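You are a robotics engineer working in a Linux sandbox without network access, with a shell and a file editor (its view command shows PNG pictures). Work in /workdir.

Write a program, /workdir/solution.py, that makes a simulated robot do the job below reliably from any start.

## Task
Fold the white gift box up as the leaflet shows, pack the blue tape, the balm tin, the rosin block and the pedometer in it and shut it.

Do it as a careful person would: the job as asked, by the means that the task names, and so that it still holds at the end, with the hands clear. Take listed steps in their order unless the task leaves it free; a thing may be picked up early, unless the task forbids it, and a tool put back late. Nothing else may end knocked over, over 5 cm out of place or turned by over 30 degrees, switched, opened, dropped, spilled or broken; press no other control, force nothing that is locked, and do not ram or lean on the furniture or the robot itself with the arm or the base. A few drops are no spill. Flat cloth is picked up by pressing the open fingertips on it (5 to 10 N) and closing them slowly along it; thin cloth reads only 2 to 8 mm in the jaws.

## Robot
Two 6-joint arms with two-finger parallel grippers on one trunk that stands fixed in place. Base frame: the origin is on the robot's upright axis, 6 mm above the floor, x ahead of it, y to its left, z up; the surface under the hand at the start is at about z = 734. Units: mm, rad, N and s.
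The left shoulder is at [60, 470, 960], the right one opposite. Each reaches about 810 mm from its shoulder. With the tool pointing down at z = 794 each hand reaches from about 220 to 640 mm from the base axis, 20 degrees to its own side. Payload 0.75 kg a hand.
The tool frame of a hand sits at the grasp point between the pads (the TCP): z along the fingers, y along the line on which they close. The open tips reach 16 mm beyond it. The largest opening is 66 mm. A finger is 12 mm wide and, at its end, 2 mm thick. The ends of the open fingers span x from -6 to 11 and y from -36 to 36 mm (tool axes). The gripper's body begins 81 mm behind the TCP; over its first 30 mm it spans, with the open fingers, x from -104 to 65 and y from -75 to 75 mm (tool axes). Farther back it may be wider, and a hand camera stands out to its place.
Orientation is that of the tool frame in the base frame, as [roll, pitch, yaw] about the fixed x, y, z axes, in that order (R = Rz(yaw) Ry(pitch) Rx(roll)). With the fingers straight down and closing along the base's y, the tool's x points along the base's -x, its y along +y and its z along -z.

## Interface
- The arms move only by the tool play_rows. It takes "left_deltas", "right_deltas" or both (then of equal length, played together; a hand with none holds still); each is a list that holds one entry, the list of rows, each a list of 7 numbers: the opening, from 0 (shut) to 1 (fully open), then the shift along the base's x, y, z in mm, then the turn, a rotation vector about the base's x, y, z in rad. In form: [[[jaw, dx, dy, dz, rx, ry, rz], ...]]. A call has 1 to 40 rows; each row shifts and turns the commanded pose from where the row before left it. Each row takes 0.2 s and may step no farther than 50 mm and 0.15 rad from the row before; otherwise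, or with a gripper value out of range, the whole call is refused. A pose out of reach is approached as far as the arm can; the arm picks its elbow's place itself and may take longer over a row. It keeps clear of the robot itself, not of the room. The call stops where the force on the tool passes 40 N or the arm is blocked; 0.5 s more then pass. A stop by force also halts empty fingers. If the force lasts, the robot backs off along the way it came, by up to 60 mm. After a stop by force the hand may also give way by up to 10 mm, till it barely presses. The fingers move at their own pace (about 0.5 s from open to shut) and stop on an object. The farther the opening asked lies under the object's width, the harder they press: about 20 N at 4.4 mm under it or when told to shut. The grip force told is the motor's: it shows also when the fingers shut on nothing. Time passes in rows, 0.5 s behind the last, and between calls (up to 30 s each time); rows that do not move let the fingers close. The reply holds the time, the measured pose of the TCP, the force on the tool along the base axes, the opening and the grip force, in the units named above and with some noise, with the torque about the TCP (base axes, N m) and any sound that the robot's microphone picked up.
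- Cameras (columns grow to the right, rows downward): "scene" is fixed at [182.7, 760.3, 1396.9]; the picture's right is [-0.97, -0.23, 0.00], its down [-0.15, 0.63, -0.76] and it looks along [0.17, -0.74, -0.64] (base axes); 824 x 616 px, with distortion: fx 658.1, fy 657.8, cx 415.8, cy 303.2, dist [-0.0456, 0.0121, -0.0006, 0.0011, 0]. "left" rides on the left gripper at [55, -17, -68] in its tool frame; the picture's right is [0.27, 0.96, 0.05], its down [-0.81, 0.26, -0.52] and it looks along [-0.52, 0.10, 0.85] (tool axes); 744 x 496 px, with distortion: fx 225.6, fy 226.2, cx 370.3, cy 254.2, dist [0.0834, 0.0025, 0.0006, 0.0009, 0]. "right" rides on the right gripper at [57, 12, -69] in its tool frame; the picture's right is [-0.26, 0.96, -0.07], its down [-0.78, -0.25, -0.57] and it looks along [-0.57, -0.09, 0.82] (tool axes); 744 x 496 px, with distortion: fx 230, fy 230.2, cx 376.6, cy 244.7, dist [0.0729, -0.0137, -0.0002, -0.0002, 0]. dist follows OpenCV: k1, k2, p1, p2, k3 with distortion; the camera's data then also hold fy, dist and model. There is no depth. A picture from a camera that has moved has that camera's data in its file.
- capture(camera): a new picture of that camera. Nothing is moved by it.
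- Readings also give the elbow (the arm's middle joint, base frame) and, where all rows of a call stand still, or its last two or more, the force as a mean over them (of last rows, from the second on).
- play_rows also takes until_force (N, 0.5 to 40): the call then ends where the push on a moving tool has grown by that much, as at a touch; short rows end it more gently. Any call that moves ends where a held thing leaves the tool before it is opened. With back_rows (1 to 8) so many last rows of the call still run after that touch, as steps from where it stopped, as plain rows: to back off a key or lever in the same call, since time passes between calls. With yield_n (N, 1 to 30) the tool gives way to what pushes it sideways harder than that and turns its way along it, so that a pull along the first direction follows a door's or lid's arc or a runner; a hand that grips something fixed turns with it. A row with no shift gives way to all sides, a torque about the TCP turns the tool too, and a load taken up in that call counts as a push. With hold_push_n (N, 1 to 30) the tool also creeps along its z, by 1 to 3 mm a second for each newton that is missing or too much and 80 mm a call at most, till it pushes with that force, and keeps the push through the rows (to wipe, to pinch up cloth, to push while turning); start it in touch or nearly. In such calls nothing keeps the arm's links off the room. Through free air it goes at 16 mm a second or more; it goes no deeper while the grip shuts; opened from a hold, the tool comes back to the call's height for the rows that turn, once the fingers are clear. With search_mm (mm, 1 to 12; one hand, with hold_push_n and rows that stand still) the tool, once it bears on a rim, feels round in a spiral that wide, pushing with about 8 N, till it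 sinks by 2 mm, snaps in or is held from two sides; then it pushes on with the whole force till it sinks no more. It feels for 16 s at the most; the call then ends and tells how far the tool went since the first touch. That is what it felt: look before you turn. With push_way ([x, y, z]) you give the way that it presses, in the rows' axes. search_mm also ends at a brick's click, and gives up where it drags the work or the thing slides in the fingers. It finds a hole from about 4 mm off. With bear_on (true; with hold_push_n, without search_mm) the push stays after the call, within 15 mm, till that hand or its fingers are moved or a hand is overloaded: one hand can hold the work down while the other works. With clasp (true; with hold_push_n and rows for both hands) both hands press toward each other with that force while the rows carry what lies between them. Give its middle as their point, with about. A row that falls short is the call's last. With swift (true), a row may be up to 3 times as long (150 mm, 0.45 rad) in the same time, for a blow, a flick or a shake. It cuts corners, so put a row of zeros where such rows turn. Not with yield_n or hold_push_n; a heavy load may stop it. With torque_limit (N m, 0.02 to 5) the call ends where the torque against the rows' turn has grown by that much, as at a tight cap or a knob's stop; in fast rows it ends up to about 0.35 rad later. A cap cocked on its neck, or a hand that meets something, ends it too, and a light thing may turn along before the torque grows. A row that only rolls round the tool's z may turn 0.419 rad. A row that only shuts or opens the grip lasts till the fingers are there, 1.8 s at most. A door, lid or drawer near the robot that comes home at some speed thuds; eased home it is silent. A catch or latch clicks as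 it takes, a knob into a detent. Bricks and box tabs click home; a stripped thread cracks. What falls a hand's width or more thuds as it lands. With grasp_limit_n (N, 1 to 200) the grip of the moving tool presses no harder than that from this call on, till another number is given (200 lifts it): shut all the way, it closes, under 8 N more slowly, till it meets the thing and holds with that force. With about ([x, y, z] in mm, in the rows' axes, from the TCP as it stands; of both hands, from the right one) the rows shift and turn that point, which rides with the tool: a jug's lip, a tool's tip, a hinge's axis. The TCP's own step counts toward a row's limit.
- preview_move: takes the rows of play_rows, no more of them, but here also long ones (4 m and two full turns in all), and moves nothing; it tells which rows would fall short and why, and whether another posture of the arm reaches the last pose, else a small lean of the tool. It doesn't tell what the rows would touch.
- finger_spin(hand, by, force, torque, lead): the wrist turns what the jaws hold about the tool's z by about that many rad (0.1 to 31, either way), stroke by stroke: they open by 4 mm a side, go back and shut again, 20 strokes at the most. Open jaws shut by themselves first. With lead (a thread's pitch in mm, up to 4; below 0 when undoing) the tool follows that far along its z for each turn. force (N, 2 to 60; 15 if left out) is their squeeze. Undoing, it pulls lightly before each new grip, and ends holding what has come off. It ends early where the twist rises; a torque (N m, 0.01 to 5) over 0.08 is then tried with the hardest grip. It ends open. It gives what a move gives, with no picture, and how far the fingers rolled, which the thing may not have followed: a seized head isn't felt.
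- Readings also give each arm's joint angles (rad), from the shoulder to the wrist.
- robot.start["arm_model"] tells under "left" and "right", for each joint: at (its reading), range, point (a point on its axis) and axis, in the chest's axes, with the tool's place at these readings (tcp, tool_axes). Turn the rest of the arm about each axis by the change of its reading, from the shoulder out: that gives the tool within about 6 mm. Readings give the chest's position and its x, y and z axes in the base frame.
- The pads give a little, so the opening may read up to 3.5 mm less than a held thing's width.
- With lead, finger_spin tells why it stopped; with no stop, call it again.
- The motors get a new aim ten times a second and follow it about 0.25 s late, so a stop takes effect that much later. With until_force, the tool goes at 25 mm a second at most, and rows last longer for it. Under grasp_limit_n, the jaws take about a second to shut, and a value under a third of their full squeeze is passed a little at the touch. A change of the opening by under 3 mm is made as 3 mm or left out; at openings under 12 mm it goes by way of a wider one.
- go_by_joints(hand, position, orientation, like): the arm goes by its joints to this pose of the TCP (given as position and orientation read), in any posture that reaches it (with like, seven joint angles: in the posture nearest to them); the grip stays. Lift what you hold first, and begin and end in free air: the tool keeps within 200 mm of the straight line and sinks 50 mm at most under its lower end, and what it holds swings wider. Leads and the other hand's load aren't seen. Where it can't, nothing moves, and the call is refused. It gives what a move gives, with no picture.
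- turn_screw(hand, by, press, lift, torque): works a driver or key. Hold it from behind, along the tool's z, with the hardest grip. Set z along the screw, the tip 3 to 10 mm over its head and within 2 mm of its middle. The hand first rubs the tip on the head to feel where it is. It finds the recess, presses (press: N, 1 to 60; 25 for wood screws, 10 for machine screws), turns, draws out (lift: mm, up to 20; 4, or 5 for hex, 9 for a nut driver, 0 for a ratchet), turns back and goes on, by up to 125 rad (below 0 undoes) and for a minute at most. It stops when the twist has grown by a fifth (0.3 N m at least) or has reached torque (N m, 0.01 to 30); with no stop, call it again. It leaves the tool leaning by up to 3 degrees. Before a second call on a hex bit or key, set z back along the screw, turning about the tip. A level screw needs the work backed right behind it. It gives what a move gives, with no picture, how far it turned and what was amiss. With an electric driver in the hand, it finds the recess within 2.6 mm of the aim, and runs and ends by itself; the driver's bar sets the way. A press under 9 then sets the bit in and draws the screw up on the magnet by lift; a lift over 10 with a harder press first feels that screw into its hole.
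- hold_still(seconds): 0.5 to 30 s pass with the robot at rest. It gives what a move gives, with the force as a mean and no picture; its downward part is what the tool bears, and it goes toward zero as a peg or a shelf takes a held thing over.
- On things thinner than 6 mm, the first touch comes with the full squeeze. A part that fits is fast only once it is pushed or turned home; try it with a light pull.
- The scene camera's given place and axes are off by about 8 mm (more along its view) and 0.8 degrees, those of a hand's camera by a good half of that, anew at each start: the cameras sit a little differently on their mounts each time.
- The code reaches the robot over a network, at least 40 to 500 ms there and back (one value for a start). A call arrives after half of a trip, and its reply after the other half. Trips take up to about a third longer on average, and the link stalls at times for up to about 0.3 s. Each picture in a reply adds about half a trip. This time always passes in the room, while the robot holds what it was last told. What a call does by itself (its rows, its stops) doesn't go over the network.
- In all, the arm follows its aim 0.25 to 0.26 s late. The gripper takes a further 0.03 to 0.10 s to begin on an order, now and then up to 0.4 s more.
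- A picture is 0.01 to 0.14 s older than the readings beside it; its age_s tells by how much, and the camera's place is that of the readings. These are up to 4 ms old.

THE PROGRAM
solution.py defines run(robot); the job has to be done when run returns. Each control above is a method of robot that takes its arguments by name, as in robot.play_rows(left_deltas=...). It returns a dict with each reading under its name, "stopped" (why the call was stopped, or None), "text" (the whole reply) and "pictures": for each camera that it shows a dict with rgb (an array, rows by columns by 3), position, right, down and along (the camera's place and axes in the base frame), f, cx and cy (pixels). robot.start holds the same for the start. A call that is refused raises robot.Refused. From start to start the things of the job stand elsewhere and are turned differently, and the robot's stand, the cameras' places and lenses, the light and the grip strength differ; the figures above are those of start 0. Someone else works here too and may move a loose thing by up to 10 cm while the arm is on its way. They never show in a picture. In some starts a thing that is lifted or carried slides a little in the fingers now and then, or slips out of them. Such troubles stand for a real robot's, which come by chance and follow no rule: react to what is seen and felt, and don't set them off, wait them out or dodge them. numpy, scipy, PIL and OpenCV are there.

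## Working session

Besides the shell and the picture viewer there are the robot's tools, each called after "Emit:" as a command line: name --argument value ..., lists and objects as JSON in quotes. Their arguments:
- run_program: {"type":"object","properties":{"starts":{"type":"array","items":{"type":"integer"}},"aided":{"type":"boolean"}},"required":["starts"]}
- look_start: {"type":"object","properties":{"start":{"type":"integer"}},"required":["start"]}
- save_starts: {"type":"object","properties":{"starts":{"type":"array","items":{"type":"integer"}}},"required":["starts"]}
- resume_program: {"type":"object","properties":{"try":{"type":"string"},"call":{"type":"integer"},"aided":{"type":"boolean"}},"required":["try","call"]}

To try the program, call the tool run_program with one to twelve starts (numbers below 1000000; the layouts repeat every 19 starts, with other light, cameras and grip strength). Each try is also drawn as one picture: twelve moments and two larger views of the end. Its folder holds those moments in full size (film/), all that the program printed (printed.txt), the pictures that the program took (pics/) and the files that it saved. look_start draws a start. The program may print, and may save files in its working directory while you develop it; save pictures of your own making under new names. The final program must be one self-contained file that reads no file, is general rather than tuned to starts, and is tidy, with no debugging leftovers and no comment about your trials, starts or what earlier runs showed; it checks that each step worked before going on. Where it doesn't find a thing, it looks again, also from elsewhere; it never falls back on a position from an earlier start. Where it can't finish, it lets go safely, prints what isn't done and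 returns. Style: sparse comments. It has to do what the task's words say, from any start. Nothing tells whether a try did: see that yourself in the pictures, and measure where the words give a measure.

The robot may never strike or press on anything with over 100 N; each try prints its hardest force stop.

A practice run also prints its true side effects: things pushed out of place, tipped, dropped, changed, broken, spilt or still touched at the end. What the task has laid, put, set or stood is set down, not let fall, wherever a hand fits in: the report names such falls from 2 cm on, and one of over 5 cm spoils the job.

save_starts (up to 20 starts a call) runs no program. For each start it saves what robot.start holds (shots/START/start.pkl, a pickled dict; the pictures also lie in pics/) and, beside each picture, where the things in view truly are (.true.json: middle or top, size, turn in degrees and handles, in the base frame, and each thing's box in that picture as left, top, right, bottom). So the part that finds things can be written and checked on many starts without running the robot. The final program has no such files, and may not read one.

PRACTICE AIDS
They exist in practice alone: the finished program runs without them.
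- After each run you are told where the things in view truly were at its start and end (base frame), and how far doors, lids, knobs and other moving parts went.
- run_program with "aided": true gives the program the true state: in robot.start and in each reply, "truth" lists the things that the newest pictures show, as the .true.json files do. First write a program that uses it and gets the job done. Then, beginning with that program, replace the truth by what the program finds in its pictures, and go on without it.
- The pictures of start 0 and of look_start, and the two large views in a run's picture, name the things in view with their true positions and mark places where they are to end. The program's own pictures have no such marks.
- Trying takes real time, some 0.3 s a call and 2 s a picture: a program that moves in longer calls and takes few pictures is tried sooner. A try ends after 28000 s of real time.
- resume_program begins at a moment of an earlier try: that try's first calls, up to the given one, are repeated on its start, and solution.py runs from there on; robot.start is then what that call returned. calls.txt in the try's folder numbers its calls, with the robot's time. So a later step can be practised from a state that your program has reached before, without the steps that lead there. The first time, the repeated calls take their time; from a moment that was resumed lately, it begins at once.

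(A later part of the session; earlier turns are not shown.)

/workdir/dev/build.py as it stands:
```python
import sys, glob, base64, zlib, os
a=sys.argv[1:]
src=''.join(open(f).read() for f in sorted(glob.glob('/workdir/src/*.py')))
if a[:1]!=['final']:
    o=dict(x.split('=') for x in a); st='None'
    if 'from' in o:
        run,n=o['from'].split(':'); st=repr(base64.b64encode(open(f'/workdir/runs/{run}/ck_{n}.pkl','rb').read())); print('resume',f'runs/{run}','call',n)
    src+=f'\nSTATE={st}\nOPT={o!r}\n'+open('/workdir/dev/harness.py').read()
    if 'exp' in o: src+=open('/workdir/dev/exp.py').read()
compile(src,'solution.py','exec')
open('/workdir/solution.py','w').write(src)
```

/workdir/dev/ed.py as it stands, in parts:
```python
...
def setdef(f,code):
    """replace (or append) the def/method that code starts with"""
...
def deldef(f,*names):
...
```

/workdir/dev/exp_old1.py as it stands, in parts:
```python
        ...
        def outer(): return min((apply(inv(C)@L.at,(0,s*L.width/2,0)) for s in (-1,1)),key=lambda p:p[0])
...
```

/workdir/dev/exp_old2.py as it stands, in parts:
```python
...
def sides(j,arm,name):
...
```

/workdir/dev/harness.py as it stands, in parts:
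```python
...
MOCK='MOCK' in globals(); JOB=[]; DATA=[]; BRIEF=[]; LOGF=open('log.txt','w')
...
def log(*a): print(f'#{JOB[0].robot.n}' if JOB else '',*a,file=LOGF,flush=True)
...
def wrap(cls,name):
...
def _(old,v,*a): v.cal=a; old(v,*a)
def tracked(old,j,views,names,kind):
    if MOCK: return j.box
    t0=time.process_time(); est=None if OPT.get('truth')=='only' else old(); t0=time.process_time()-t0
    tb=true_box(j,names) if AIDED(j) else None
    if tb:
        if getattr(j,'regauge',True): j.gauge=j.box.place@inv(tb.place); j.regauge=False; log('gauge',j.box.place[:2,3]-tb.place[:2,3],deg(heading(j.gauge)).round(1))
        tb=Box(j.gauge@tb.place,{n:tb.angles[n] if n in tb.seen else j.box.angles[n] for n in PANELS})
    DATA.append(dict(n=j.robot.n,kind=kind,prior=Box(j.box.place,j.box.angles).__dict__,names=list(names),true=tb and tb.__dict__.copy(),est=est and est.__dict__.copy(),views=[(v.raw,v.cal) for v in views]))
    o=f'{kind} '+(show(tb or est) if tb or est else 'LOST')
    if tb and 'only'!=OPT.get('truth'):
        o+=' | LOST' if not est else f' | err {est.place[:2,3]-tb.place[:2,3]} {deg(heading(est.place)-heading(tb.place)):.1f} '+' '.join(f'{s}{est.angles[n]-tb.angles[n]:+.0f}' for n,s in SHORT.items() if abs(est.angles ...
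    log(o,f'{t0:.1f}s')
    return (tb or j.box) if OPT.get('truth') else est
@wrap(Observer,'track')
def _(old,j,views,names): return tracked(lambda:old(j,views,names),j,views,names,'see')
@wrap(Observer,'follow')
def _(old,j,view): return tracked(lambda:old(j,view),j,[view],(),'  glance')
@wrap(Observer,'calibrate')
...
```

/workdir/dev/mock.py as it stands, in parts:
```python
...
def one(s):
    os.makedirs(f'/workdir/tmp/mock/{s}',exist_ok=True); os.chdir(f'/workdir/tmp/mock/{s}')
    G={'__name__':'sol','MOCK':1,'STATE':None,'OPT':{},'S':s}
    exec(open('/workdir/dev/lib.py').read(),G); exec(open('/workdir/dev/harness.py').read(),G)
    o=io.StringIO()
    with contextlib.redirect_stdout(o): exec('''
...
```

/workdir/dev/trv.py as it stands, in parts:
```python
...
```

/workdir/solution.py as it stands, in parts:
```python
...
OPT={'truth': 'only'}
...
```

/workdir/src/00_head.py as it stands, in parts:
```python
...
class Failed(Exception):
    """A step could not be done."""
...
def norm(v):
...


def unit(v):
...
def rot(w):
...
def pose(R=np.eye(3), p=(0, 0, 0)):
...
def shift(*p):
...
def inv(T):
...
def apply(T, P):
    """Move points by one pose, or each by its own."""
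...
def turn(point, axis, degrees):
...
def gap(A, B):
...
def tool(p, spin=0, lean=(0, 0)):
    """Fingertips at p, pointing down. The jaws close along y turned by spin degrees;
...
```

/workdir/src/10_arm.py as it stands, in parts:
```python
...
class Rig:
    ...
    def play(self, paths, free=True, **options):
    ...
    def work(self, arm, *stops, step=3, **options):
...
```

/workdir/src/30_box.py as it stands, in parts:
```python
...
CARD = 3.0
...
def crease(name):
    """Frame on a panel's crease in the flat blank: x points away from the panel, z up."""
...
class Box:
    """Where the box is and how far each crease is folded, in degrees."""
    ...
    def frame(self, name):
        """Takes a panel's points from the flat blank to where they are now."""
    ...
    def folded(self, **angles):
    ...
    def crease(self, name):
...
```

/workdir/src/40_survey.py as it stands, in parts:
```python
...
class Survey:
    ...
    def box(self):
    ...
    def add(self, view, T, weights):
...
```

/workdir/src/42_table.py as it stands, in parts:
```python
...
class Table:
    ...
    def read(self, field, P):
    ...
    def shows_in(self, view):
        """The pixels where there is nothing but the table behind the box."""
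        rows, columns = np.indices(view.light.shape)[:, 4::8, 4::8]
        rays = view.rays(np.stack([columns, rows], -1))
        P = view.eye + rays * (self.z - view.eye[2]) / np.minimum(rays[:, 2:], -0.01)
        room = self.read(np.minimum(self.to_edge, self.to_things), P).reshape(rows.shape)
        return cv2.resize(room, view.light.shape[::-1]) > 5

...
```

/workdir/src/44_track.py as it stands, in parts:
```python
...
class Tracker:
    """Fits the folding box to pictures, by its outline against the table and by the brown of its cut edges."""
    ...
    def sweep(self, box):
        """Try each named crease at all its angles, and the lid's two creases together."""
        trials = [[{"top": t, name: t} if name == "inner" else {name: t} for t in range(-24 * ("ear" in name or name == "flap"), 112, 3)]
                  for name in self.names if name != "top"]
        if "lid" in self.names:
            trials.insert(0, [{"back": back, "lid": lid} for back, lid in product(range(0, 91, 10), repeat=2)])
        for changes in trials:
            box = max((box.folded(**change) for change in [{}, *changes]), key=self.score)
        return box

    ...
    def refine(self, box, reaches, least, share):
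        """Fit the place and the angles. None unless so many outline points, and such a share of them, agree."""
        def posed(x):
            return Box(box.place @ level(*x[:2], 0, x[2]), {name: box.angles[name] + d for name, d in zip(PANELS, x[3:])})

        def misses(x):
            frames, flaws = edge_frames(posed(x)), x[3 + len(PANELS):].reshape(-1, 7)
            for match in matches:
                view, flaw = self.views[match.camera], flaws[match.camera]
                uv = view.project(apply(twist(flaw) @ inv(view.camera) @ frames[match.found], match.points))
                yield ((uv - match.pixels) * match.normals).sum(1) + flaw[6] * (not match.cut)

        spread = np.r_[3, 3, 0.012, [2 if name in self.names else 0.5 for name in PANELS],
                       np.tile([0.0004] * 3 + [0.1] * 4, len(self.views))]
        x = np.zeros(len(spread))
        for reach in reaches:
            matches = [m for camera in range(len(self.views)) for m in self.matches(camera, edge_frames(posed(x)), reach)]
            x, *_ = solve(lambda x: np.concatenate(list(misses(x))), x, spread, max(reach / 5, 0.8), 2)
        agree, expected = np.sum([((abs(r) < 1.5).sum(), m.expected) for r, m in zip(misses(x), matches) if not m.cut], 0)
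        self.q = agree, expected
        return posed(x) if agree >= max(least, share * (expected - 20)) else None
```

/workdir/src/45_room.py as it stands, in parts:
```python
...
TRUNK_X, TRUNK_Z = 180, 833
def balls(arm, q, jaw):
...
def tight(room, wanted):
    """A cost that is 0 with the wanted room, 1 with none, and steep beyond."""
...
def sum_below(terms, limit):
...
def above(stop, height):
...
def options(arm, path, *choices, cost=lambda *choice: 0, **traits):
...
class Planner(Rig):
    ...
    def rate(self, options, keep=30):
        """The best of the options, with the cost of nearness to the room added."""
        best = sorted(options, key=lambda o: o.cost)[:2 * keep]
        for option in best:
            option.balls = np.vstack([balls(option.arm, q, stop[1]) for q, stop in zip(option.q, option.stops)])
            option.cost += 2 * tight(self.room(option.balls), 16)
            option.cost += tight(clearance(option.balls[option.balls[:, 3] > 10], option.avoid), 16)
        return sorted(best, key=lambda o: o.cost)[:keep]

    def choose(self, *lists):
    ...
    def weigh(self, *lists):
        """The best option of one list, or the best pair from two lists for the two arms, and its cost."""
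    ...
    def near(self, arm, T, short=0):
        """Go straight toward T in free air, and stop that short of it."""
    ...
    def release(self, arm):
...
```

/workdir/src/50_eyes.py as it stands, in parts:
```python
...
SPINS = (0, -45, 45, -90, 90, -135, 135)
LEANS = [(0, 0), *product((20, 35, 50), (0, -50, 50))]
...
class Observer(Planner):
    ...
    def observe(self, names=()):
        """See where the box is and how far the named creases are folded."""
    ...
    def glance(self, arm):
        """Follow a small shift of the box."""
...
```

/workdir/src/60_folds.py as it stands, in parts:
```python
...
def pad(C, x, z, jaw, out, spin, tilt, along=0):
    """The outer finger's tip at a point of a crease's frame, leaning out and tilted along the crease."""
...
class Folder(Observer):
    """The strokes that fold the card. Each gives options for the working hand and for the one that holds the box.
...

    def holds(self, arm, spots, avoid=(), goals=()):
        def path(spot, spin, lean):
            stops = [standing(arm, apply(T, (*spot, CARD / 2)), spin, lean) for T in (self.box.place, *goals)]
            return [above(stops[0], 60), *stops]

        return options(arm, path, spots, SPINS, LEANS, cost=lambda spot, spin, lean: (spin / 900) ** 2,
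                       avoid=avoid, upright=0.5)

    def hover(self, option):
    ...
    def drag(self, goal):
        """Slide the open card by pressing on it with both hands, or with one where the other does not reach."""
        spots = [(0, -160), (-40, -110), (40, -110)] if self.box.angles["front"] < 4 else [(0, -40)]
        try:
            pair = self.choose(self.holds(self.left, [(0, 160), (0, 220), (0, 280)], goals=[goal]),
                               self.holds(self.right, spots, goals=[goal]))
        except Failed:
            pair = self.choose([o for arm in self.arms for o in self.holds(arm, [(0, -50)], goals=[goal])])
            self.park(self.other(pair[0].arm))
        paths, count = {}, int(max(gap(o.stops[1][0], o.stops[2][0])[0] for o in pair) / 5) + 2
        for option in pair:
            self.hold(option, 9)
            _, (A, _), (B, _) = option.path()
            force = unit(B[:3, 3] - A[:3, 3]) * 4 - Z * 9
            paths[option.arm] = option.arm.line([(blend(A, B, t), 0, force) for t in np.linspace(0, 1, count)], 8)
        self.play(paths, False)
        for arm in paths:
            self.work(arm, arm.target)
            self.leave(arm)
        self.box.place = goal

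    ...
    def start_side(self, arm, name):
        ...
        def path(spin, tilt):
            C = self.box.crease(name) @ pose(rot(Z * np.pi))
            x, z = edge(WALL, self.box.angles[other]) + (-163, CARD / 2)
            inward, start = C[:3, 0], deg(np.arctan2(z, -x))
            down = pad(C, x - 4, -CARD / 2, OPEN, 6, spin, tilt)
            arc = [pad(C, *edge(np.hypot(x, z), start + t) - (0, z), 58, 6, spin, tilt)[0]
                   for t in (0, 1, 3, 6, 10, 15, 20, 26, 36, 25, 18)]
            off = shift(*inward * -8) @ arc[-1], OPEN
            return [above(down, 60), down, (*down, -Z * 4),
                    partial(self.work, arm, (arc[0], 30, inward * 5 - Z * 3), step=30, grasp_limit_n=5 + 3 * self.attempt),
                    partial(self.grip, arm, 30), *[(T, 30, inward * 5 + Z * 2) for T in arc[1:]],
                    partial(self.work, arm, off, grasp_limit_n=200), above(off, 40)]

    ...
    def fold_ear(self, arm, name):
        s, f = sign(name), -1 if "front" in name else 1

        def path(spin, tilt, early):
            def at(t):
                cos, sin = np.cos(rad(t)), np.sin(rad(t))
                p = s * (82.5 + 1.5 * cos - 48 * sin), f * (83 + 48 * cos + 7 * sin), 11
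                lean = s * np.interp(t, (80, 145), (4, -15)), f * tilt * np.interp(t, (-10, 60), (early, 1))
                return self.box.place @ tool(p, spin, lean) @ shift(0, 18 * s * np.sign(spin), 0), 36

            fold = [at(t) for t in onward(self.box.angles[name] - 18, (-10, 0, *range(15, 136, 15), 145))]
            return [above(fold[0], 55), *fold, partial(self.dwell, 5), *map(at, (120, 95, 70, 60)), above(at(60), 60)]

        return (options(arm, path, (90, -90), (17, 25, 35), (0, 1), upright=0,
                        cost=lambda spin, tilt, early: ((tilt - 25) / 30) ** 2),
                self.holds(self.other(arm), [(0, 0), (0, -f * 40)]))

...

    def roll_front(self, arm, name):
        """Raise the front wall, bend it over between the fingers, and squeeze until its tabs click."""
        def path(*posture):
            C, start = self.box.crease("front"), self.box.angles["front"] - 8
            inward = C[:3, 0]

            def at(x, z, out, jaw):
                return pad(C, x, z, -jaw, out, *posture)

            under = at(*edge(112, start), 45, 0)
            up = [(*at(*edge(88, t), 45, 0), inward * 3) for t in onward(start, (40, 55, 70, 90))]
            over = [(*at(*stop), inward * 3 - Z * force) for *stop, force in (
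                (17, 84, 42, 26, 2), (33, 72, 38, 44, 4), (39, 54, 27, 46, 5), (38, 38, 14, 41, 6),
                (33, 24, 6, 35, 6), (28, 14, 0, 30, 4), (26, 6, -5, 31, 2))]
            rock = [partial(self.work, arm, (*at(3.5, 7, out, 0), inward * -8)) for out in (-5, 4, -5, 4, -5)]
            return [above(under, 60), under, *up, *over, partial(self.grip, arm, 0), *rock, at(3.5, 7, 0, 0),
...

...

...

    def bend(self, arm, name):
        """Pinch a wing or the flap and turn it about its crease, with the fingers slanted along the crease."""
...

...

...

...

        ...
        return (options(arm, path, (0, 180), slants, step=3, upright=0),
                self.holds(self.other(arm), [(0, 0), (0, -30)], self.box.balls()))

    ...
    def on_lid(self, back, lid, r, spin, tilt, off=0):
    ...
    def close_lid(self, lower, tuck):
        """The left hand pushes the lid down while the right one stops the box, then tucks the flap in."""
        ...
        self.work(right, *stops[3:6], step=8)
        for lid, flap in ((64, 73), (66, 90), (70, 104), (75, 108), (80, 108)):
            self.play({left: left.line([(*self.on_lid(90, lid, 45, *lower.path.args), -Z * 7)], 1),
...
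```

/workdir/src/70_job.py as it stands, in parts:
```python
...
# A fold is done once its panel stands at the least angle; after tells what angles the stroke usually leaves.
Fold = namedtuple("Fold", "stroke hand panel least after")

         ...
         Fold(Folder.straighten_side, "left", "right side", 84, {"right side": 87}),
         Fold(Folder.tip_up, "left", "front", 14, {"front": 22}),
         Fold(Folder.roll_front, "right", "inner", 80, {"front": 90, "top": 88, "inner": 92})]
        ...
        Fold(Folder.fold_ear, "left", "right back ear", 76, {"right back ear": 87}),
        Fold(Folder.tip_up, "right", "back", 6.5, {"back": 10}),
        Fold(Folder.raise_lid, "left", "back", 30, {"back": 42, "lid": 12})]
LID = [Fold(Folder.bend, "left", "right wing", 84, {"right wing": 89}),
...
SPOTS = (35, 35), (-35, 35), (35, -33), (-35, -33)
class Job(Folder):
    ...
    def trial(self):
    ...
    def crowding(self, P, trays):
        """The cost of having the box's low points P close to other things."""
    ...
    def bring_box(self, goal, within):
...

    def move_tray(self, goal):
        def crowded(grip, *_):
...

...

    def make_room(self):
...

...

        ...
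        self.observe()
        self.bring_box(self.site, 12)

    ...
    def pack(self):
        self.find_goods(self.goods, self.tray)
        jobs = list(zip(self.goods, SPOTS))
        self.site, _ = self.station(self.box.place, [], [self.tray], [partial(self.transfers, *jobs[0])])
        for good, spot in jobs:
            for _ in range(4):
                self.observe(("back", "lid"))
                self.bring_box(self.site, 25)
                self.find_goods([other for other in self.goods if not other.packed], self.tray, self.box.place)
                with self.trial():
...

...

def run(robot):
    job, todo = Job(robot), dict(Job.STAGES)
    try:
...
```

```bash
cd /workdir && dev/p <<'E'
sub('src/44_track.py','3, 3, 0.012,','1, 1, 0.004,','[0.0004] * 3 + [0.1] * 4','[0.0012] * 3 + [0.3] * 3 + [0.1]',
'''        trials = [[{"top": t, name: t} if name == "inner" else {name: t} for t in range(-24 * ("ear" in name or name == "flap"), 112, 3)]
                  for name in self.names if name != "top"]
''','''        trials = [[{"top": t, name: t} if name == "inner" else {name: t} for t in range(-24 * ("side" not in name), 112, 3)]
                  for name in self.names if name != "top"]
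''')
sub('src/42_table.py','np.minimum(self.to_edge, self.to_things), P','np.minimum(self.to_edge - 30, self.to_things), P')
sub('src/45_room.py','option.balls[:, 3] > 10], option.avoid), 16)','option.balls[:, 3] > 8], option.avoid), 16)')
sub('src/60_folds.py','''        return options(arm, path, spots, SPINS, LEANS, cost=lambda spot, spin, lean: (spin / 900) ** 2,
                       avoid=avoid, upright=0.5)''','''        card = np.vstack([self.box.balls(), self.box.folded(**later).balls()])
        return options(arm, path, spots, SPINS, LEANS, cost=lambda spot, spin, lean: (spin / 900) ** 2,
                       avoid=card[card[:, 2] > self.ground + 25], upright=0.5)''',
'def holds(self, arm, spots, avoid=(), goals=()):','def holds(self, arm, spots, goals=(), **later):',
'[(0, 0), (0, -30)], self.box.balls()))','[(0, 0), (0, -30)]))',
'[(0, 0), (0, -f * 40)]','[(0, 0), (0, -f * 20), (0, -f * 40)]',
'''            force = unit(B[:3, 3] - A[:3, 3]) * 4 - Z * 9
''','''            way = unit(B[:3, 3] - A[:3, 3])
            B, force = shift(*way * 7) @ B, way * 4 - Z * 9
''',
'else [(0, -40)]','else [(0, -30), (0, 0)]','[(0, -50)], goals','[(0, -50), (0, -20)], goals',
'(0, 1, 3, 6, 10, 15, 20, 26, 36, 25, 18)','(0, 1, 3, 6, 10, 15, 20, 26, 34, 41, 30, 20)')
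setdef('src/60_folds.py','''    def on_side(self, grip, spin, lean, tipped=0, jaw=0):
        """The fingers at a point of a side wall, with the box tipped over its front crease."""
        return self.box.place @ tool(apply(turn(crease("front")[:3, 3], X, tipped), grip), spin, (0, lean)), jaw

    def start_front(self, arm, name):
        """Pin the flat front wall, and tip the box up over that crease by one of its sides."""
        def path(grip, spin, lean):
            def at(part, jaw=0):
                return self.on_side(grip, spin, np.interp(part, (0, 1), lean), part * (45 + 5 * self.attempt), jaw)

            return [above(at(0, 30), 50), at(0, 30), partial(self.pinch, arm),
                    *[(*at(part), Z * 2) for part in (0.1, 0.25, 0.5, 0.75, 1)], partial(self.dwell, 3),
                    at(0.75), at(0.55), partial(self.leave, self.other(arm), 70),
                    at(0.25), at(0), partial(self.grip, arm, 30), above(at(0, 30), 50)]

        return (options(arm, path, [(82.5, 20, 25), (82.5, 50, 25)], (90, -90), product((20, 0), (-15, 0)), step=6,
                        upright=0, cost=lambda grip, spin, lean: (35 - np.ptp(lean)) / 100),
                self.holds(self.other(arm), [(0, -103)]))

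    def raise_lid(self, arm, name):
        """Tip the box forward by a side so that the other hand gets under the lid, then hold it while the lid goes up."""
        def lift(out, *posture):
            C, top = self.box.crease("back"), 120 + 8 * self.attempt

            def at(t, r=228):
                lid = self.box.folded(back=min(t, 90), lid=max(t - 90, 0)).frame("lid")
                return pad(C, *apply(inv(C) @ lid, (0, 86.6 + r, -2.5))[::2], 0, out, *posture)

            return [above(at(3, 270), 60), at(3, 270), *map(at, np.linspace(3.5, top, 10)),
                    partial(self.dwell, 10), *map(at, (105, 90, 75, 60, 45)), at(45, 275), above(at(45, 275), 60)]

        def tip(y, spin, lean, tipped=tuple, flat=tuple):
            def at(t, jaw=0):
                return self.on_side((-81.5, y, 14), spin, lean - t, t, jaw)

            other = self.other(arm)
            return [above(at(0, 30), 55), at(0, 30), partial(self.pinch, other), *map(at, (8, 16, 24 + 4 * self.attempt)),
                    tipped, at(12), (*at(0), -Z * 7), flat, at(0), partial(self.grip, other, 30), above(at(0, 30), 55)]

        return (options(self.other(arm), tip, (-20, 0), (90, -90), (-5, -15, -25), step=6, upright=0.5,
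                        avoid=self.box.folded(back=90, lid=30).balls(["lid", "left wing", "flap"])),
                options(arm, lift, (35, 45), (90, -90), (0, -15, 15), step=8))

    def tip_and_lift(self, tip, lift):
        self.hover(lift)
        self.hover(tip)
        self.glance(tip.arm)
        stops = lift.path()
        self.perform(tip, tip.path(partial(self.move, lift.arm, *stops[1:3]), partial(self.perform, lift, stops[1:])))

    def perform(self, option, path=None):
        """Play an option's path. Where that fails, the hand goes back the way it came."""
        arm, path = option.arm, path or option.path()
        try:
            self.near(arm, path[1][0], 8)
            for acts, part in groupby(path[1:], callable):
                for act in part if acts else [partial(self.work, arm, *part, step=option.step)]:
                    act()
        except Failed:
            stops = [stop[:2] for stop in path if not callable(stop)]
            reached = np.argmin([np.dot(gap(arm.at, T), (1, 50)) + i / 2 for i, (T, _) in enumerate(stops)])
            self.work(arm, *stops[:max(reached, 1)][::-1], step=6)
            raise
        self.release(arm)

    def at_front(self, y, z, spin, tilt, lean):
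        return self.box.place @ tool((0, y, z), spin, (tilt, -lean)), 0

    def on_flap(self, lid, flap, *posture):
        p = apply(Box(np.eye(4)).folded(back=90, lid=lid, flap=flap).frame("flap"), (0, 320.5, -CARD))
        return self.at_front(*p[1:], *posture)

    def closings(self):
        def lower(*posture):
            back, lid = self.box.angles["back"], self.box.angles["lid"]
            way = [(back + 10, lid, 150), (60, 15, 130), (75, 20, 90), (85, 25, 50), (90, 35, 45), (90, 50, 45)]
            way = way * int(lid < 30) + [(90, 64, 45)]
            return [*[self.on_lid(back, lid, way[0][2], *posture, off) for off in (50, 25)],
                    *[(*self.on_lid(*stop, *posture), -Z * 4 * (stop[1] > 30)) for stop in way]]

        def tuck(*posture):
            wait = self.at_front(-99, 42, *posture)
            return [above(wait, 40), wait, self.at_front(-89.5, 42, *posture), self.at_front(-108, 42, *posture),
                    self.at_front(-108, 116, *posture), self.on_flap(64, 45, *posture), self.on_flap(79, 104, *posture)]

        def tilted(spin, tilt, lean=48):
            return (tilt / 60) ** 2 + abs(lean - 48) / 25

        return (options(self.left, lower, (0, 180), (0, -15, 15, -30), cost=tilted, upright=0),
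                options(self.right, tuck, (0, 180), (0, -15, 15, -30), (40, 48, 56), cost=tilted, upright=0))
''')
deldef('src/60_folds.py','tip_up')
sub('src/60_folds.py','((64, 73), (66, 90), (70, 104), (75, 108), (80, 108))','((64, 73), (66, 92), (69, 110), (74, 114), (79, 114))')
sub('src/70_job.py','''Fold = namedtuple("Fold", "stroke hand panel least after")''','''Fold = namedtuple("Fold", "stroke hand panel least after play", defaults=[Folder.stroke])''',
'Folder.tip_up, "left", "front"','Folder.start_front, "left", "front"',
'''        Fold(Folder.tip_up, "right", "back", 6.5, {"back": 10}),
''','','{"back": 42, "lid": 12})]','{"back": 42, "lid": 12}, Folder.tip_and_lift)]')
setdef('src/70_job.py','''    def choices(self, fold):
        return fold.stroke(self, getattr(self, fold.hand), fold.panel)

    def burdens(self, folds, trays, more=()):
        """What makes it hard to do the folds, and more strokes, where the box is."""
        now, P = self.box, self.box.balls()[:, :3]
        yield self.crowding(P[P[:, 2] < self.ground + 20], trays) + 3 * tight(P[:, 0].min() - TRUNK_X, 25)
        yield 3 * tight(self.table.read(self.table.to_edge, now.balls(["left side"])).min(), 25)
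        for fold in folds:
            if self.box.angles[fold.panel] < fold.least:
                yield self.weigh(*self.choices(fold))[1]
                self.box = self.box.folded(**fold.after)
        for stroke in more:
            yield self.weigh(*stroke())[1]

    def station(self, wish, *work):
        """The place near the wished one with the least burden for the work, and its cost."""
        now, tried = self.box, set()
        best, least = np.zeros(3), np.inf
        for steps in np.multiply.outer((3, 1), [0 * X, X, Y, Z, -X, -Y, -Z]):
            while least > 0.9 and (fresh := [offset for offset in best + steps if tuple(offset) not in tried]):
                offset = fresh[0]
                tried.add(tuple(offset))
                self.box = Box(shift(*offset[:2] * 10, 0) @ wish @ pose(rot(Z * offset[2] * 0.05)), now.angles)
                if (cost := sum_below(self.burdens(*work), least) + (norm(offset) / 7) ** 2) < least:
                    best, least, place = offset, cost, self.box.place
        self.box = now
        return place, least

    def make_ready(self, folds, more=()):
        """Bring the box back where it has strayed far, and shift it where the next stroke would be cramped."""
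        self.bring_box(self.site, 45)
        for _ in range(3):
            now = self.box
            burden, self.box = sum(self.burdens(folds, [self.tray], more)), now
            if burden < 2:
                return
            site, least = self.station(now.place, folds, [self.tray], more)
            if least > burden - 1:
                return
            self.site = site
            self.bring_box(site, 8)

    def fold(self, folds):
        """Do the first fold that is not as it should be, until all are."""
        names, tries = list(dict.fromkeys(name for fold in folds for name in fold.after)), [0] * len(folds)
        while True:
            self.observe(names)
            due = [i for i, fold in enumerate(folds) if self.box.angles[fold.panel] < fold.least * (1 - 0.025 * tries[i])]
            if not due:
                return
            fold, self.attempt = folds[due[0]], tries[due[0]]
            if self.attempt == 4:
                raise Failed(f"the {fold.panel} would not fold")
            tries[due[0]] += 1
            self.make_ready([fold])
            with self.trial():
                fold.play(self, *self.choose(*self.choices(fold)))
                self.box = self.box.folded(**fold.after)

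    def shut(self):
        for _ in range(4):
            self.observe(("back", "lid"))
            if self.box.angles["back"] + self.box.angles["lid"] > 176:
                return
            self.make_ready([], [self.closings])
            with self.trial():
                self.close_lid(*self.choose(*self.closings()))
                self.box = self.box.folded(back=88, lid=91, flap=90)
        raise Failed("the lid would not stay shut")
''')
sub('src/70_job.py','''        jobs = list(zip(self.goods, SPOTS))
        self.site, _ = self.station(self.box.place, [], [self.tray], [partial(self.transfers, *jobs[0])])
        for good, spot in jobs:''','''        for good, spot in zip(self.goods, SPOTS):''','''                self.bring_box(self.site, 25)
''','''                self.make_ready([], [partial(self.transfers, good, spot)])
''','self.bring_box(self.site, 12)','self.bring_box(self.site, 20)')
sub('dev/harness.py','''@wrap(Observer,'track')
def _(old,j,views,names): return tracked(lambda:old(j,views,names),j,views,names,'see')
@wrap(Observer,'follow')
def _(old,j,view): return tracked(lambda:old(j,view),j,[view],(),'  glance')''','''@wrap(Tracker,'search')
def _(old,t): return tracked(lambda:old(t),JOB[0],t.views,t.names,'see',t)
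@wrap(Tracker,'follow')
def _(old,t): return tracked(lambda:old(t),JOB[0],t.views,(),'  glance',t)
if MOCK: Tracker.__init__=lambda t,v,tab,prior,names=():t.__dict__.update(views=v,names=names)''','def tracked(old,j,views,names,kind):','def tracked(old,j,views,names,kind,tr):',
"log(o,f'{t0:.1f}s')","log(o,'q',*getattr(tr,'q',''))","if n in tb.seen else j.box.angles[n]","if n in tb.seen else (est or j.box).angles[n]",
"return (tb or j.box) if OPT.get('truth') else est","return (tb or est or j.box) if OPT.get('truth') else est")
E
cat dev/mock.py
```

```text
"""dry run of the planning on a kinematic robot: mock.py START... (layouts from truth; table maps from tmp/tables/S.pkl if there)"""
import os; os.environ['OMP_NUM_THREADS']=os.environ['OPENBLAS_NUM_THREADS']='1'
import pickle, numpy as np, sys, io, contextlib, glob, multiprocessing as mp, zlib
def one(s):
    os.makedirs(f'/workdir/tmp/mock/{s}',exist_ok=True); os.chdir(f'/workdir/tmp/mock/{s}')
    G={'__name__':'sol','MOCK':1,'STATE':None,'OPT':{},'S':s}
    exec(open('/workdir/dev/lib.py').read(),G); exec(open('/workdir/dev/harness.py').read(),G)
    o=io.StringIO()
    with contextlib.redirect_stdout(o): exec('''
tr=truth(S%19); at=lambda n,z:level(*tr[n]['centre'][:2],z,rad(tr[n]['yaw'])); z=tr['white gift box']['centre'][2]
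class Robot:
    Refused=RuntimeError; start=start(S%19)
    def rep(s,**k):
        r=dict(s.start)
        for a in JOB[0].arms:
            T=a.fk(a.goal)@shift(0,0,-16); r[a.name+'_position']=T[:3,3].tolist(); r[a.name+'_orientation']=Rotation.from_matrix(T[:3,:3]).as_euler('xyz').tolist(); r[a.name+'_width']=max(a.jaw,2,HELD[0]*(a.name=='right'))
        return r
    play_rows=go_by_joints=capture=hold_still=rep
HELD=[0]
def find_blank(j): j.survey.new_place(at('white gift box',z)); j.survey.z=z; j.survey.misses=np.zeros(1); j.adopt_survey()
def map_table(j):
    for a in j.arms: j.calibrate(a); list(j.overviews(a))
    j.table=table_of(S); j.things,j.tray=j.table.leaflet,j.table.tray
    for g in j.goods: g.on=inv(j.tray)@at(g.name,z+2.5)
def find_goods(j,goods,*places):
    next(j.views_of(places[0]))
    for g in goods:
        if g.on is not None: g.place=j.tray@g.on
@wrap(Job,'transfer')
def _(old,j,g,o):
    HELD[0]=g.width; old(j,g,o); HELD[0]=0; g.on=None; g.place=shift(*o.stops[2][0][:2,3],z)
Observer.find_blank,Observer.map_table,Observer.find_goods=find_blank,map_table,find_goods
Observer.look=Observer.picture=Observer.touch=lambda *a:1; Observer.sight_blank=lambda *a:1; Observer.find_tray=lambda j:next(j.views_of(j.tray)); Good.find=lambda g,*a:g.place
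run(Robot())''',G)
    return f'{s}: {o.getvalue().strip()} calls {G["JOB"][0].robot.n}'
with mp.Pool(2,maxtasksperchild=1) as p:
    for r in p.imap(one,map(int,sys.argv[1:])): print(r,flush=True)
```

```bash
cd /workdir && time python3 dev/mock.py 0 5 6 8 13 14 15 18
```

```text
0: FAIL #20 make_room:1717>station:1676 AttributeError("'Job' object has no attribute 'burdens'") calls 20
5: FAIL #22 make_room:1717>station:1676 AttributeError("'Job' object has no attribute 'burdens'") calls 22
6: FAIL #21 make_room:1717>station:1676 AttributeError("'Job' object has no attribute 'burdens'") calls 21
8: FAIL #20 make_room:1717>station:1676 AttributeError("'Job' object has no attribute 'burdens'") calls 20
13: FAIL #18 make_room:1717>station:1676 AttributeError("'Job' object has no attribute 'burdens'") calls 18
14: FAIL #19 make_room:1717>station:1676 AttributeError("'Job' object has no attribute 'burdens'") calls 19
15: FAIL #20 make_room:1717>station:1676 AttributeError("'Job' object has no attribute 'burdens'") calls 20
18: FAIL #19 make_room:1717>station:1676 AttributeError("'Job' object has no attribute 'burdens'") calls 19
real	0m7.601s
user	0m13.010s
sys	0m0.795s
```

```bash
cd /workdir && python3 - <<'E'
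import re
f='src/70_job.py'; s=open(f).read()
i=s.index('def run(robot)'); j=s.index('    def choices')
new=s[j:]; open('src/80_run.py','w').write('\n\n'+s[i:j].rstrip()+'\n'); s=s[:i].rstrip()+'\n'
a,b=new.split('    def make_ready')
s=s.replace('    def station(',a+'    def station(').replace('    def move_tray(','    def make_ready'+b+'    def move_tray(')
open(f,'w').write(s)
f='src/60_folds.py'; s=open(f).read()
i=s.index('    def on_side'); j=s.index('    def tip_and_lift'); a,b=s[i:j],s[j:]; s=s[:i].rstrip()+'\n'
s=s.replace('    def roll_front(',a+'    def roll_front(').replace('    def bend(',b+'    def bend(')
open(f,'w').write(s)
E
time python3 dev/mock.py 0 5 6 8 13 14 15 18
```

```text
0: [382,80,11 c2.4] [382,80,11 c2.4] holds start start fold fold fold fold start roll [430,35,9 c3.1] pinch fold fold [440,35,12 c2.1] raise(2.1) [420,45,29 c0.8] pinch bend bend bend trans trans trans trans [450,45,20 c0.7] pinch closi DONE calls 416
5: [382,80,14 c57.4] [382,80,11 c2.0] pinch holds(10.1) holds start start fold fold fold fold start roll [430,55,9 c3.0] pinch fold fold [440,55,9 c2.0] raise(2.0) [390,45,20 c0.8] pinch bend bend bend trans trans trans trans closi push pinch DONE calls 434
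6: [372,70,17 c9.5] [372,70,17 c9.5] holds [342,80,2 c0.8] holds start [372,60,11 c1.2] holds start fold [362,120,11 c2.4] holds fold fold fold start [382,80,14 c0.9] holds roll [400,45,3 c3.6] pinch fold fold [410,45,9 c2.3] raise(2.3) [390,15,20 c0.5] pinch bend bend bend trans trans trans trans closi DONE calls 467
8: [372,80,11 c3.1] [372,80,11 c3.1] holds start start fold fold fold fold start roll [420,45,12 c3.3] pinch fold fold [420,55,12 c2.1] raise(2.1) [390,15,20 c0.5] pinch bend bend bend trans trans trans trans closi DONE calls 409
13: [382,80,11 c1.9] [382,80,11 c1.9] holds start start fold fold fold fold start roll [430,45,9 c3.0] pinch fold fold [430,45,12 c2.0] raise(2.1) [390,15,20 c0.4] pinch bend bend bend trans trans trans trans closi DONE calls 402
14: [382,90,8 c3.0] [382,80,11 c2.3] holds start start fold fold fold fold start roll [430,35,9 c3.1] pinch fold fold [440,35,12 c2.1] raise(2.1) [420,45,29 c0.8] pinch bend bend bend trans trans trans trans [450,45,20 c0.7] pinch closi DONE calls 413
15: [372,150,8 c40.6] [402,90,8 c4.8] pinch holds(7.4) holds [412,120,8 c0.6] holds start start fold fold fold [382,120,8 c0.8] holds fold start [402,100,17 c1.2] holds roll [430,45,9 c3.0] pinch fold fold [430,45,12 c2.0] raise(2.1) [390,15,20 c0.7] pinch bend bend bend trans trans trans trans closi push pinch DONE calls 470
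18: [402,90,8 c5.5] [402,90,8 c4.3] holds [402,130,-1 c1.1] holds start start fold fold fold fold start [402,110,14 c1.7] holds roll [430,45,9 c3.0] pinch fold fold [430,45,12 c2.0] raise(2.1) [390,15,20 c0.5] pinch bend bend bend trans trans trans trans closi DONE calls 431
real	3m19.394s
user	6m11.683s
sys	0m0.874s
```

```bash
cd /workdir && grep -h "raise_lid\|watch\|closings" tmp/mock/{0,6,13}/log.txt | cut -c1-200 | head -20
```

```text
#236 ===== raise_lid cost 2.11 | r j1 0.36 room 43 [-20,-90,-25] | l j2 0.31 room 54 [35,90,0] | apart 47
#393 ===== closings cost 0.37 | l j2 0.25 room 26 [0,15] | r j1 0.12 room 27 [0,0,48] | apart 109
#297 ===== raise_lid cost 2.34 | r j4 0.31 room 43 [-20,-90,-25] | l j2 0.38 room 54 [35,90,0] | apart 47
#443 ===== closings cost 1.13 | l j2 0.03 room 26 [0,15] | r j1 0.33 room 58 [0,0,48] | apart 109
#232 ===== raise_lid cost 2.07 | r j1 0.36 room 43 [-20,-90,-25] | l j2 0.31 room 54 [35,90,0] | apart 47
#378 ===== closings cost 1.21 | l j2 0.02 room 26 [0,15] | r j1 0.35 room 58 [0,0,48] | apart 109
```

```bash
cd /workdir && python3 dev/build.py truth=1 from=061_start0:437
```

```text
resume runs/061_start0 call 437
```

Emit:
resume_program --try "runs/061_start0" --call 437 --aided true

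```text
start 0: the program ran to its end; ended at 2131 s after 324 calls; force stops 0; side effects: lifter box lid is still touched; picture: runs/062_start0/film.png
truly, at the start (base frame, mm): white gift box middle [390.0, 57.0, 735.0], turned -14.0 degrees; blue tape middle [272.0, -260.0, 748.0], turned 16.0 degrees; white gift box inside top [391.0, 58.0, 737.0], turned -14.0 degrees; balm tin middle [288.0, -204.0, 748.0], turned -5.0 degrees; rosin block middle [359.0, -218.0, 748.0], turned 115.0 degrees; pedometer middle [374.0, -292.0, 747.0], turned 23.0 degrees; white gift box left front ear middle [261.0, -28.0, 735.0], turned to -0.0 degrees (shut 90.0, open 0.0); white gift box front wall middle [364.0, -51.0, 735.0], turned to -0.0 degrees (shut 90.0, open 0.0); white gift box left side middle [288.0, 81.0, 735.0], turned to 0.0 degrees (shut 90.0, open 0.0); white gift box wall top middle [358.0, -78.0, 735.0], turned to -0.0 degrees (shut 90.0, open 0.0); white gift box inner wall middle [352.0, -104.0, 735.0], turned to 0.0 degrees (shut 90.0, open 0.0); gift goods tray middle [313.0, -247.0, 739.0], turned -92.0 degrees; white gift box right front ear middle [467.0, -77.0, 735.0], turned to -0.0 degrees (shut 90.0, open 0.0); white gift box left back ear middle [314.0, 188.0, 735.0], turned to 0.0 degrees (shut 90.0, open 0.0); white gift box right side middle [493.0, 32.0, 735.0], turned to 0.0 degrees (shut 90.0, open 0.0); white gift box back wall middle [416.0, 164.0, 735.0], turned to -0.0 degrees (shut 90.0, open 0.0)
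truly, at the end (base frame, mm): white gift box middle [400.0, -15.0, 735.0], turned 19.0 degrees; blue tape middle [443.0, -35.0, 747.0], turned -146.0 degrees; white gift box inside top [400.0, -13.0, 737.0], turned 19.0 degrees; balm tin middle [353.0, 8.0, 747.0], turned 153.0 degrees; rosin block middle [422.0, 31.0, 747.0], turned -72.0 degrees; pedometer middle [377.0, -57.0, 746.0], turned -72.0 degrees; white gift box lid middle [386.0, 29.0, 842.0], turned to 58.1 degrees (shut 90.0, open 0.0); white gift box wall top middle [427.0, -94.0, 783.0], turned to 91.5 degrees (shut 90.0, open 0.0); white gift box right lid wing middle [464.0, 38.0, 832.0], turned to 87.8 degrees (shut 90.0, open 0.0); white gift box left lid wing middle [317.0, -11.0, 832.0], turned to 87.8 degrees (shut 90.0, open 0.0); white gift box lid flap middle [409.0, -41.0, 902.0], turned to 52.6 degrees (shut 90.0, open 0.0); white gift box front wall middle [428.0, -97.0, 759.0], turned to 89.4 degrees (shut 90.0, open 0.0); white gift box inner wall middle [426.0, -90.0, 759.0], turned to 87.6 degrees (shut 90.0, open 0.0); white gift box back wall middle [371.0, 74.0, 758.0], turned to 73.4 degrees (shut 90.0, open 0.0); white gift box left front ear middle [378.0, -111.0, 759.0], turned to 89.6 degrees (shut 90.0, open 0.0); white gift box right back ear middle [425.0, 82.0, 759.0], turned to 89.0 degrees (shut 90.0, open 0.0)
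truly, parts that move: white gift box left front ear turns from 90 (shut) to 0 (open) degrees: -0 at the start, -42.5 to 147 on the way, 89.6 at the end; white gift box front wall turns from 90 (shut) to 0 (open) degrees: -0 at the start, -0 to 90.6 on the way, 89.4 at the end; white gift box left side turns from 90 (shut) to 0 (open) degrees: 0 at the start, 0 to 150.1 on the way, 90 at the end; white gift box wall top turns from 90 (shut) to 0 (open) degrees: -0 at the start, -0.1 to 98 on the way, 91.5 at the end; white gift box inner wall turns from 90 (shut) to 0 (open) degrees: 0 at the start, 0 to 108.9 on the way, 87.6 at the end; white gift box right front ear turns from 90 (shut) to 0 (open) degrees: -0 at the start, -26.3 to 146.9 on the way, 89.6 at the end; white gift box left back ear turns from 90 (shut) to 0 (open) degrees: 0 at the start, -42.5 to 149.1 on the way, 92.3 at the end; white gift box right side turns from 90 (shut) to 0 (open) degrees: 0 at the start, 0 to 145.6 on the way, 89.8 at the end
[410,45,15 c2.1] pinch [415,43,16 c2.1] raise(2.1) [390,15,20 c0.9] pinch bend bend bend trans trans trans trans closi closi closi closi FAIL #761 shut:1871 Failed('the lid would not stay shut')
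```

```bash
cd /workdir; grep -E "see|glance|>>|False" runs/062_start0/log.txt | sed 's/Ls=90 Rs=90 Lf=90 Rf=90 //; s/F=.. T=.. I=.. //' | cut -c1-170; sed -n '/===== raise_lid/,/ see /p' runs/062_start0/log.txt | cut -c1-130 | grep -v glance
```

```text
#437 >> [410,45,15 c2.1]
#439   glance (392,12,13) Lb=88 Rb=98 | LOST q 20 83
#451 see (405,43,16) Lb=88 Rb=98 | err [1.4 0.2] 0.1  q 739 780
#456 see (405,43,16) Lb=88 Rb=98 | err [ 1.5 -0.1] 0.1  q 736 784
#456 >> [415,43,16 c2.1]
#459   glance (405,42,16) Lb=88 Rb=97 | err [0.4 0.1] 0.1  q 76 104
#485 see (406,44,15) Ls=90 Rs=91 Lf=90 Rf=90 Lb=87 Rb=98 B=41 lid=11 | err [1.6 0.1] 0.3  q 634 675
#485 >> [390,15,20 c0.9]
#487   glance (406,44,16) Lb=88 Rb=98 B=41 lid=11 | err [0.2 0.2] 0.1  q 65 73
#499 see (390,16,20) Ls=90 Rs=91 Lf=90 Rf=90 Lb=87 Rb=97 B=41 lid=11 | err [ 1.8 -0.4] 0.1  q 617 652
#504 see (390,16,20) Ls=90 Rs=91 Lf=90 Rf=90 Lb=87 Rb=98 B=41 lid=11 | err [ 1.7 -0.4] 0.1  q 614 652
#506   glance (390,16,20) Lb=88 Rb=97 B=40 lid=10 Rw=2 | err [ 2.1 -0.3] 0.3  q 294 330
#511   glance (389,14,20) Lb=88 Rb=97 B=40 lid=10 flap=2 | err [1.2 1. ] 0.2  q 266 280
#528 see (386,9,19) Ls=90 Rs=91 Lf=90 Rf=90 Lb=87 Rb=98 B=40 lid=11 Rw=88 flap=-4 | err [ 1.6 -0.5] 0.3  q 647 694
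#530   glance (386,9,19) Lb=88 Rb=97 B=39 lid=10 Rw=89 flap=-4 | err [ 2.  -0.3] 0.1  q 266 321
#534   glance (385,9,19) Lb=88 Rb=97 B=40 lid=10 Rw=89 flap=-4 | err [ 0.1 -1.7] 0.0  q 187 261
#551 see (383,7,19) Ls=90 Rs=91 Lf=90 Rf=90 Lb=87 Rb=97 B=40 lid=8 Lw=89 Rw=88 flap=-16 | err [ 1.7 -0.1] 0.4  q 676 718
#553   glance (383,7,19) Lb=88 Rb=97 B=40 lid=9 Lw=89 Rw=89 flap=-17 | err [1.8 0.1] 0.3  q 276 322
#557   glance (382,6,20) Lb=88 Rb=97 B=40 lid=8 Lw=89 Rw=89 flap=-16 | err [ 1.9 -1.9] -0.2  q 152 272
#574 see (381,4,19) Lb=87 Rb=97 B=28 lid=11 Lw=89 Rw=88 flap=73 | err [ 1.8 -0. ] 0.4 lid-3 flap-72 q 654 722
#581 see (381,4,19) Lb=87 Rb=97 B=27 lid=11 Lw=89 Rw=88 flap=73 | err [1.6 0.1] 0.4  q 658 704
#601 see (381,4,19) Ls=90 Rs=91 Lf=90 Rf=90 Lb=87 Rb=97 B=27 lid=11 Lw=89 Rw=88 flap=73 | err [1.6 0. ] 0.4  q 661 710
#622 see (380,5,18) Ls=90 Rs=91 Lf=90 Rf=90 Lb=86 Rb=96 B=26 lid=11 Lw=89 Rw=88 flap=73 | err [ 1.4 -0.5] 0.4  q 674 708
#644 see (380,3,19) Ls=90 Rs=91 Lf=90 Rf=90 Lb=85 Rb=96 B=26 lid=10 Lw=89 Rw=88 flap=73 | err [ 1.4 -0.2] 0.3  q 694 738
#665 see (380,3,19) Ls=90 Rs=91 Lf=90 Rf=90 Lb=85 Rb=96 B=26 lid=10 Lw=89 Rw=88 flap=73 | err [ 1.9 -0.2] 0.3  q 681 738
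#667   glance (380,3,19) Lb=85 Rb=96 B=26 lid=11 Lw=89 Rw=88 flap=73 | err [0.2 0.7] 0.3  q 124 137
#691 see (383,-0,18) Ls=90 Rs=91 Lf=90 Rf=90 Lb=85 Rb=89 B=53 lid=53 Lw=88 Rw=88 flap=53 | err [ 1.5 -0.1] 0.5 Rb+7 flap+37 q 629 723
#693   glance (382,-0,19) Lb=85 Rb=88 B=53 lid=53 Lw=88 Rw=88 flap=53 | err [0.4 0.7] 0.2  q 112 115
#716 see (386,-9,18) Ls=90 Rs=91 Lf=90 Rf=90 Lb=85 Rb=89 B=53 lid=53 Lw=88 Rw=88 flap=53 | err [1.8 0.3] 0.2 flap+37 q 619 712
#718   glance (386,-9,18) Lb=86 Rb=88 B=53 lid=53 Lw=88 Rw=88 flap=53 | err [0.7 0.6] 0.1  q 113 116
#741 see (390,-13,18) Ls=90 Rs=91 Lf=90 Rf=90 Lb=86 Rb=89 B=52 lid=53 Lw=88 Rw=88 flap=53 | err [ 1.8 -0.3] 0.5 flap+37 q 609 718
#743   glance (390,-13,18) Lb=86 Rb=88 B=53 lid=53 Lw=88 Rw=88 flap=53 | err [0.5 0.4] 0.3  q 113 117
#761 >> FAIL #761 shut:1871 Failed('the lid would not stay shut')
#456 ===== raise_lid cost 2.07 | r j1 0.38 room 43 [-20,-90,-25] | l j2 0.23 room 48 [35,90,15] | apart 48
#458         l(-1,357,70.7)e(-1,0,-1)w0F(0,2,3)5
#460         l(-0,357,70.7)e(-1,0,-1)w0F(0,2,3)5 r(-83,-21,21.2)e(-1,-2,-1)w30F(1,2,-1)9
#461         l(-0,357,70.7)e(-1,0,-1)w0F(0,2,3)5 r(-83,-22,19.7)e(-1,-2,-2)w30F(0,2,1)15
#462         l(-0,357,70.7)e(-1,0,-1)w0F(0,2,3)4 r(-82,-19,21.5)e(-0,1,-0)w30F(0,-3,1)8
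#463         l(-0,357,70.7)e(-1,0,-1)w0F(0,2,3)3 r(-80,-20,14.6)e(1,0,1)w30F(-0,1,-0)13
#464         l(-0,357,70.7)e(-1,0,-1)w0F(0,2,3)5 r(-79,-19,15.2)e(2,1,1)w2F(-1,-2,0)5
#465         l(-0,357,70.7)e(-1,0,-1)w0F(0,2,3)5 r(-82,-32,39.3)e(-1,-0,-1)w2F(0,2,0)6
#466         l(-1,315,11.5)e(-1,0,0)w0F(-0,1,0)11 r(-82,-32,39.4)e(-1,-0,-0)w2F(-0,1,0)5
#467         l(0,316,10.7)e(0,1,-1)w0F(-0,1,1)12 r(-83,-24,14.1)e(-1,-4,0)w2F(1,5,-10)25
#468         l(2,316,10.7)e(2,1,-1)w0F(-0,-2,-2)13 r(-83,-24,14.2)e(-1,-4,0)w2F(1,6,-10)24
#469         l(2,315,12.4)e(2,1,1)w0F(-1,-3,-3)13 r(-83,-24,14.2)e(-1,-4,0)w2F(1,6,-10)24
#470         l(0,315,11.8)e(0,1,0)w0F(-0,-3,-2)6 r(-83,-24,14.2)e(-1,-4,0)w2F(1,6,-10)23
#471         l(-0,174,209.3)e(-0,175,4)w0F(-20,-124,-57)11 r(-82,-23,13.9)e(-1,-3,-0)w2F(1,5,-9)20
#472         l(-1,-1,206.9)e(-1,1,2)w0F(-1,-4,-1)18 r(-82,-23,13.9)e(-1,-3,-0)w2F(1,5,-10)19
#474         l(-0,249,160.1)e(-0,-34,-93)w0F(11,179,193)7 r(-82,-23,13.9)e(-1,-3,-0)w2F(1,5,-9)19
#475         l(0,283,254.1)e(0,-0,1)w0F(-0,-1,-2)9 r(-82,-23,13.9)e(-1,-3,-0)w2F(1,5,-9)18
#477         r(-80,-18,17.5)e(1,2,3)w2F(1,0,-3)6
#478         r(-79,-18,18.0)e(2,2,3)w30F(0,-1,-2)15
#479         r(-81,-20,68.8)e(0,0,-0)w30F(1,1,-0)9
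#485 see (406,44,15) Ls=90 Rs=91 Lf=90 Rf=90 Lb=87 Rb=98 F=89 T=93 I=86 B=41 lid=11 | err [1.6 0.1] 0.3  q 634 675
```

```bash
cd /workdir && awk '/######## shut/{f=1} f' runs/062_start0/log.txt | grep -v "see\|glance" | cut -c1-140 | head -36
```

```text
#660 ######## shut
#665 ===== closings cost 1.07 | l j2 0.04 room 25 [0,15] | r j1 0.38 room 58 [0,0,48] | apart 109
#668         r(0,-99,42.5)e(0,-0,0)w0F(-0,-1,-1)14
#669         r(2,-90,42.0)e(2,-1,-0)w0F(-1,-0,-0)10
#670         r(2,-90,42.0)e(2,-0,-0)w0F(-1,-1,0)9
#671         r(2,-90,42.0)e(2,-0,-0)w0F(-1,-1,0)9
#672         l(-1,143,160.5)e(-1,96,91)w0F(-127,-286,-271)12 r(2,-90,42.0)e(2,-0,-0)w0F(-1,-1,0)10
#673         l(1,49,66.2)e(1,2,-3)w0F(-1,-2,-3)16 r(2,-90,42.0)e(2,-0,-0)w0F(-1,-1,0)8
#674         l(2,49,66.0)e(2,2,-3)w0F(-2,-2,-2)17 r(1,-84,114.9)e(1,-1,0)w0F(1,3,-1)14
#675         l(0,51,63.0)e(0,4,-6)w0F(-1,-1,-3)7 r(1,-79,103.9)e(1,-1,-1)w0F(1,2,-0)15
#676         l(-0,51,61.4)e(-0,5,-6)w0F(-1,-1,-3)15 r(1,-73,96.4)e(1,1,2)w0F(1,3,-1)15
#677         l(0,51,58.6)e(0,6,-7)w0F(-2,-2,-3)20 r(3,-73,84.5)e(3,-4,1)w0F(2,8,-2)15
#678         l(1,49,58.1)e(1,6,-4)w0F(-2,-3,-6)26 r(5,-72,81.4)e(5,-2,12)w0F(3,11,-9)28
#679         l(1,48,53.0)e(1,5,-5)w0F(-1,-1,-4)19 r(4,-74,60.1)e(4,-3,4)w0F(2,8,-5)18
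#680         l(1,47,53.3)e(1,4,-5)w0F(-0,-1,-4)16 r(0,-100,71.2)e(0,-0,-1)w0F(-0,-0,1)18
#681         l(1,44,52.1)e(1,3,2)w0F(-2,-1,-12)27 r(0,-100,71.2)e(0,-0,-1)w0F(-0,-0,1)18
#683         l(1,44,52.0)e(1,2,2)w0F(-1,-2,-12)22 r(1,-100,111.0)e(1,-0,-1)w0F(1,0,0)9
#685         l(1,43,107.0)e(1,1,-3)w0F(-0,-0,2)9
#691 ===== closings cost 0.57 | l j2 0.41 room 81 [0,15] | r j1 0.38 room 58 [0,0,48] | apart 109
#694         r(0,-99,41.9)e(0,-0,-0)w0F(-1,-1,-0)15
#695         r(1,-90,42.7)e(1,-1,1)w0F(1,2,-1)15
#696         r(1,-90,42.7)e(1,-1,1)w0F(1,2,-1)15
#697         r(1,-90,42.7)e(1,-1,1)w0F(1,2,-1)15
#698         l(1,50,65.4)e(1,3,-4)w0F(-1,-1,-2)17 r(2,-93,41.8)e(2,-3,-0)w0F(1,5,-2)15
#699         l(1,50,65.3)e(1,3,-4)w0F(-1,-2,-2)16 r(-0,-84,114.4)e(-0,-1,-0)w0F(-0,2,0)14
#700         l(-1,52,62.1)e(-1,5,-7)w0F(-1,-1,-3)7 r(0,-79,104.4)e(0,-1,-0)w0F(0,2,-0)14
#701         l(-1,51,60.1)e(-1,5,-8)w0F(-1,1,-1)16 r(0,-72,95.4)e(0,2,1)w0F(0,1,-0)16
#702         l(-2,50,58.4)e(-2,5,-7)w0F(-0,0,-2)16 r(1,-67,86.0)e(1,2,3)w0F(1,2,-1)14
#703         l(-1,47,55.5)e(-1,4,-6)w0F(-0,-0,-3)17 r(1,-68,72.0)e(1,2,2)w0F(0,1,-1)12
#704         l(-1,47,52.9)e(-1,4,-5)w0F(-1,-0,-3)18 r(2,-68,61.4)e(2,3,6)w0F(0,1,-3)13
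#705         l(-1,47,52.8)e(-1,4,-5)w0F(-1,-0,-3)17 r(0,-101,71.3)e(0,-1,-1)w0F(1,1,-0)18
#706         l(-1,44,51.7)e(-1,3,1)w0F(0,-0,-11)27 r(0,-101,71.2)e(0,-1,-1)w0F(1,1,-0)19
#708         l(-0,44,51.6)e(-0,2,1)w0F(0,-0,-11)19 r(1,-101,111.3)e(1,-1,-1)w0F(-0,1,0)9
#710         l(1,42,107.9)e(1,1,-2)w0F(-1,-0,2)8
#716 ===== closings cost 0.55 | l j2 0.44 room 85 [0,15] | r j1 0.38 room 58 [0,0,48] | apart 109
#719         r(-0,-100,41.4)e(-0,-1,-1)w0F(-1,0,0)15
```

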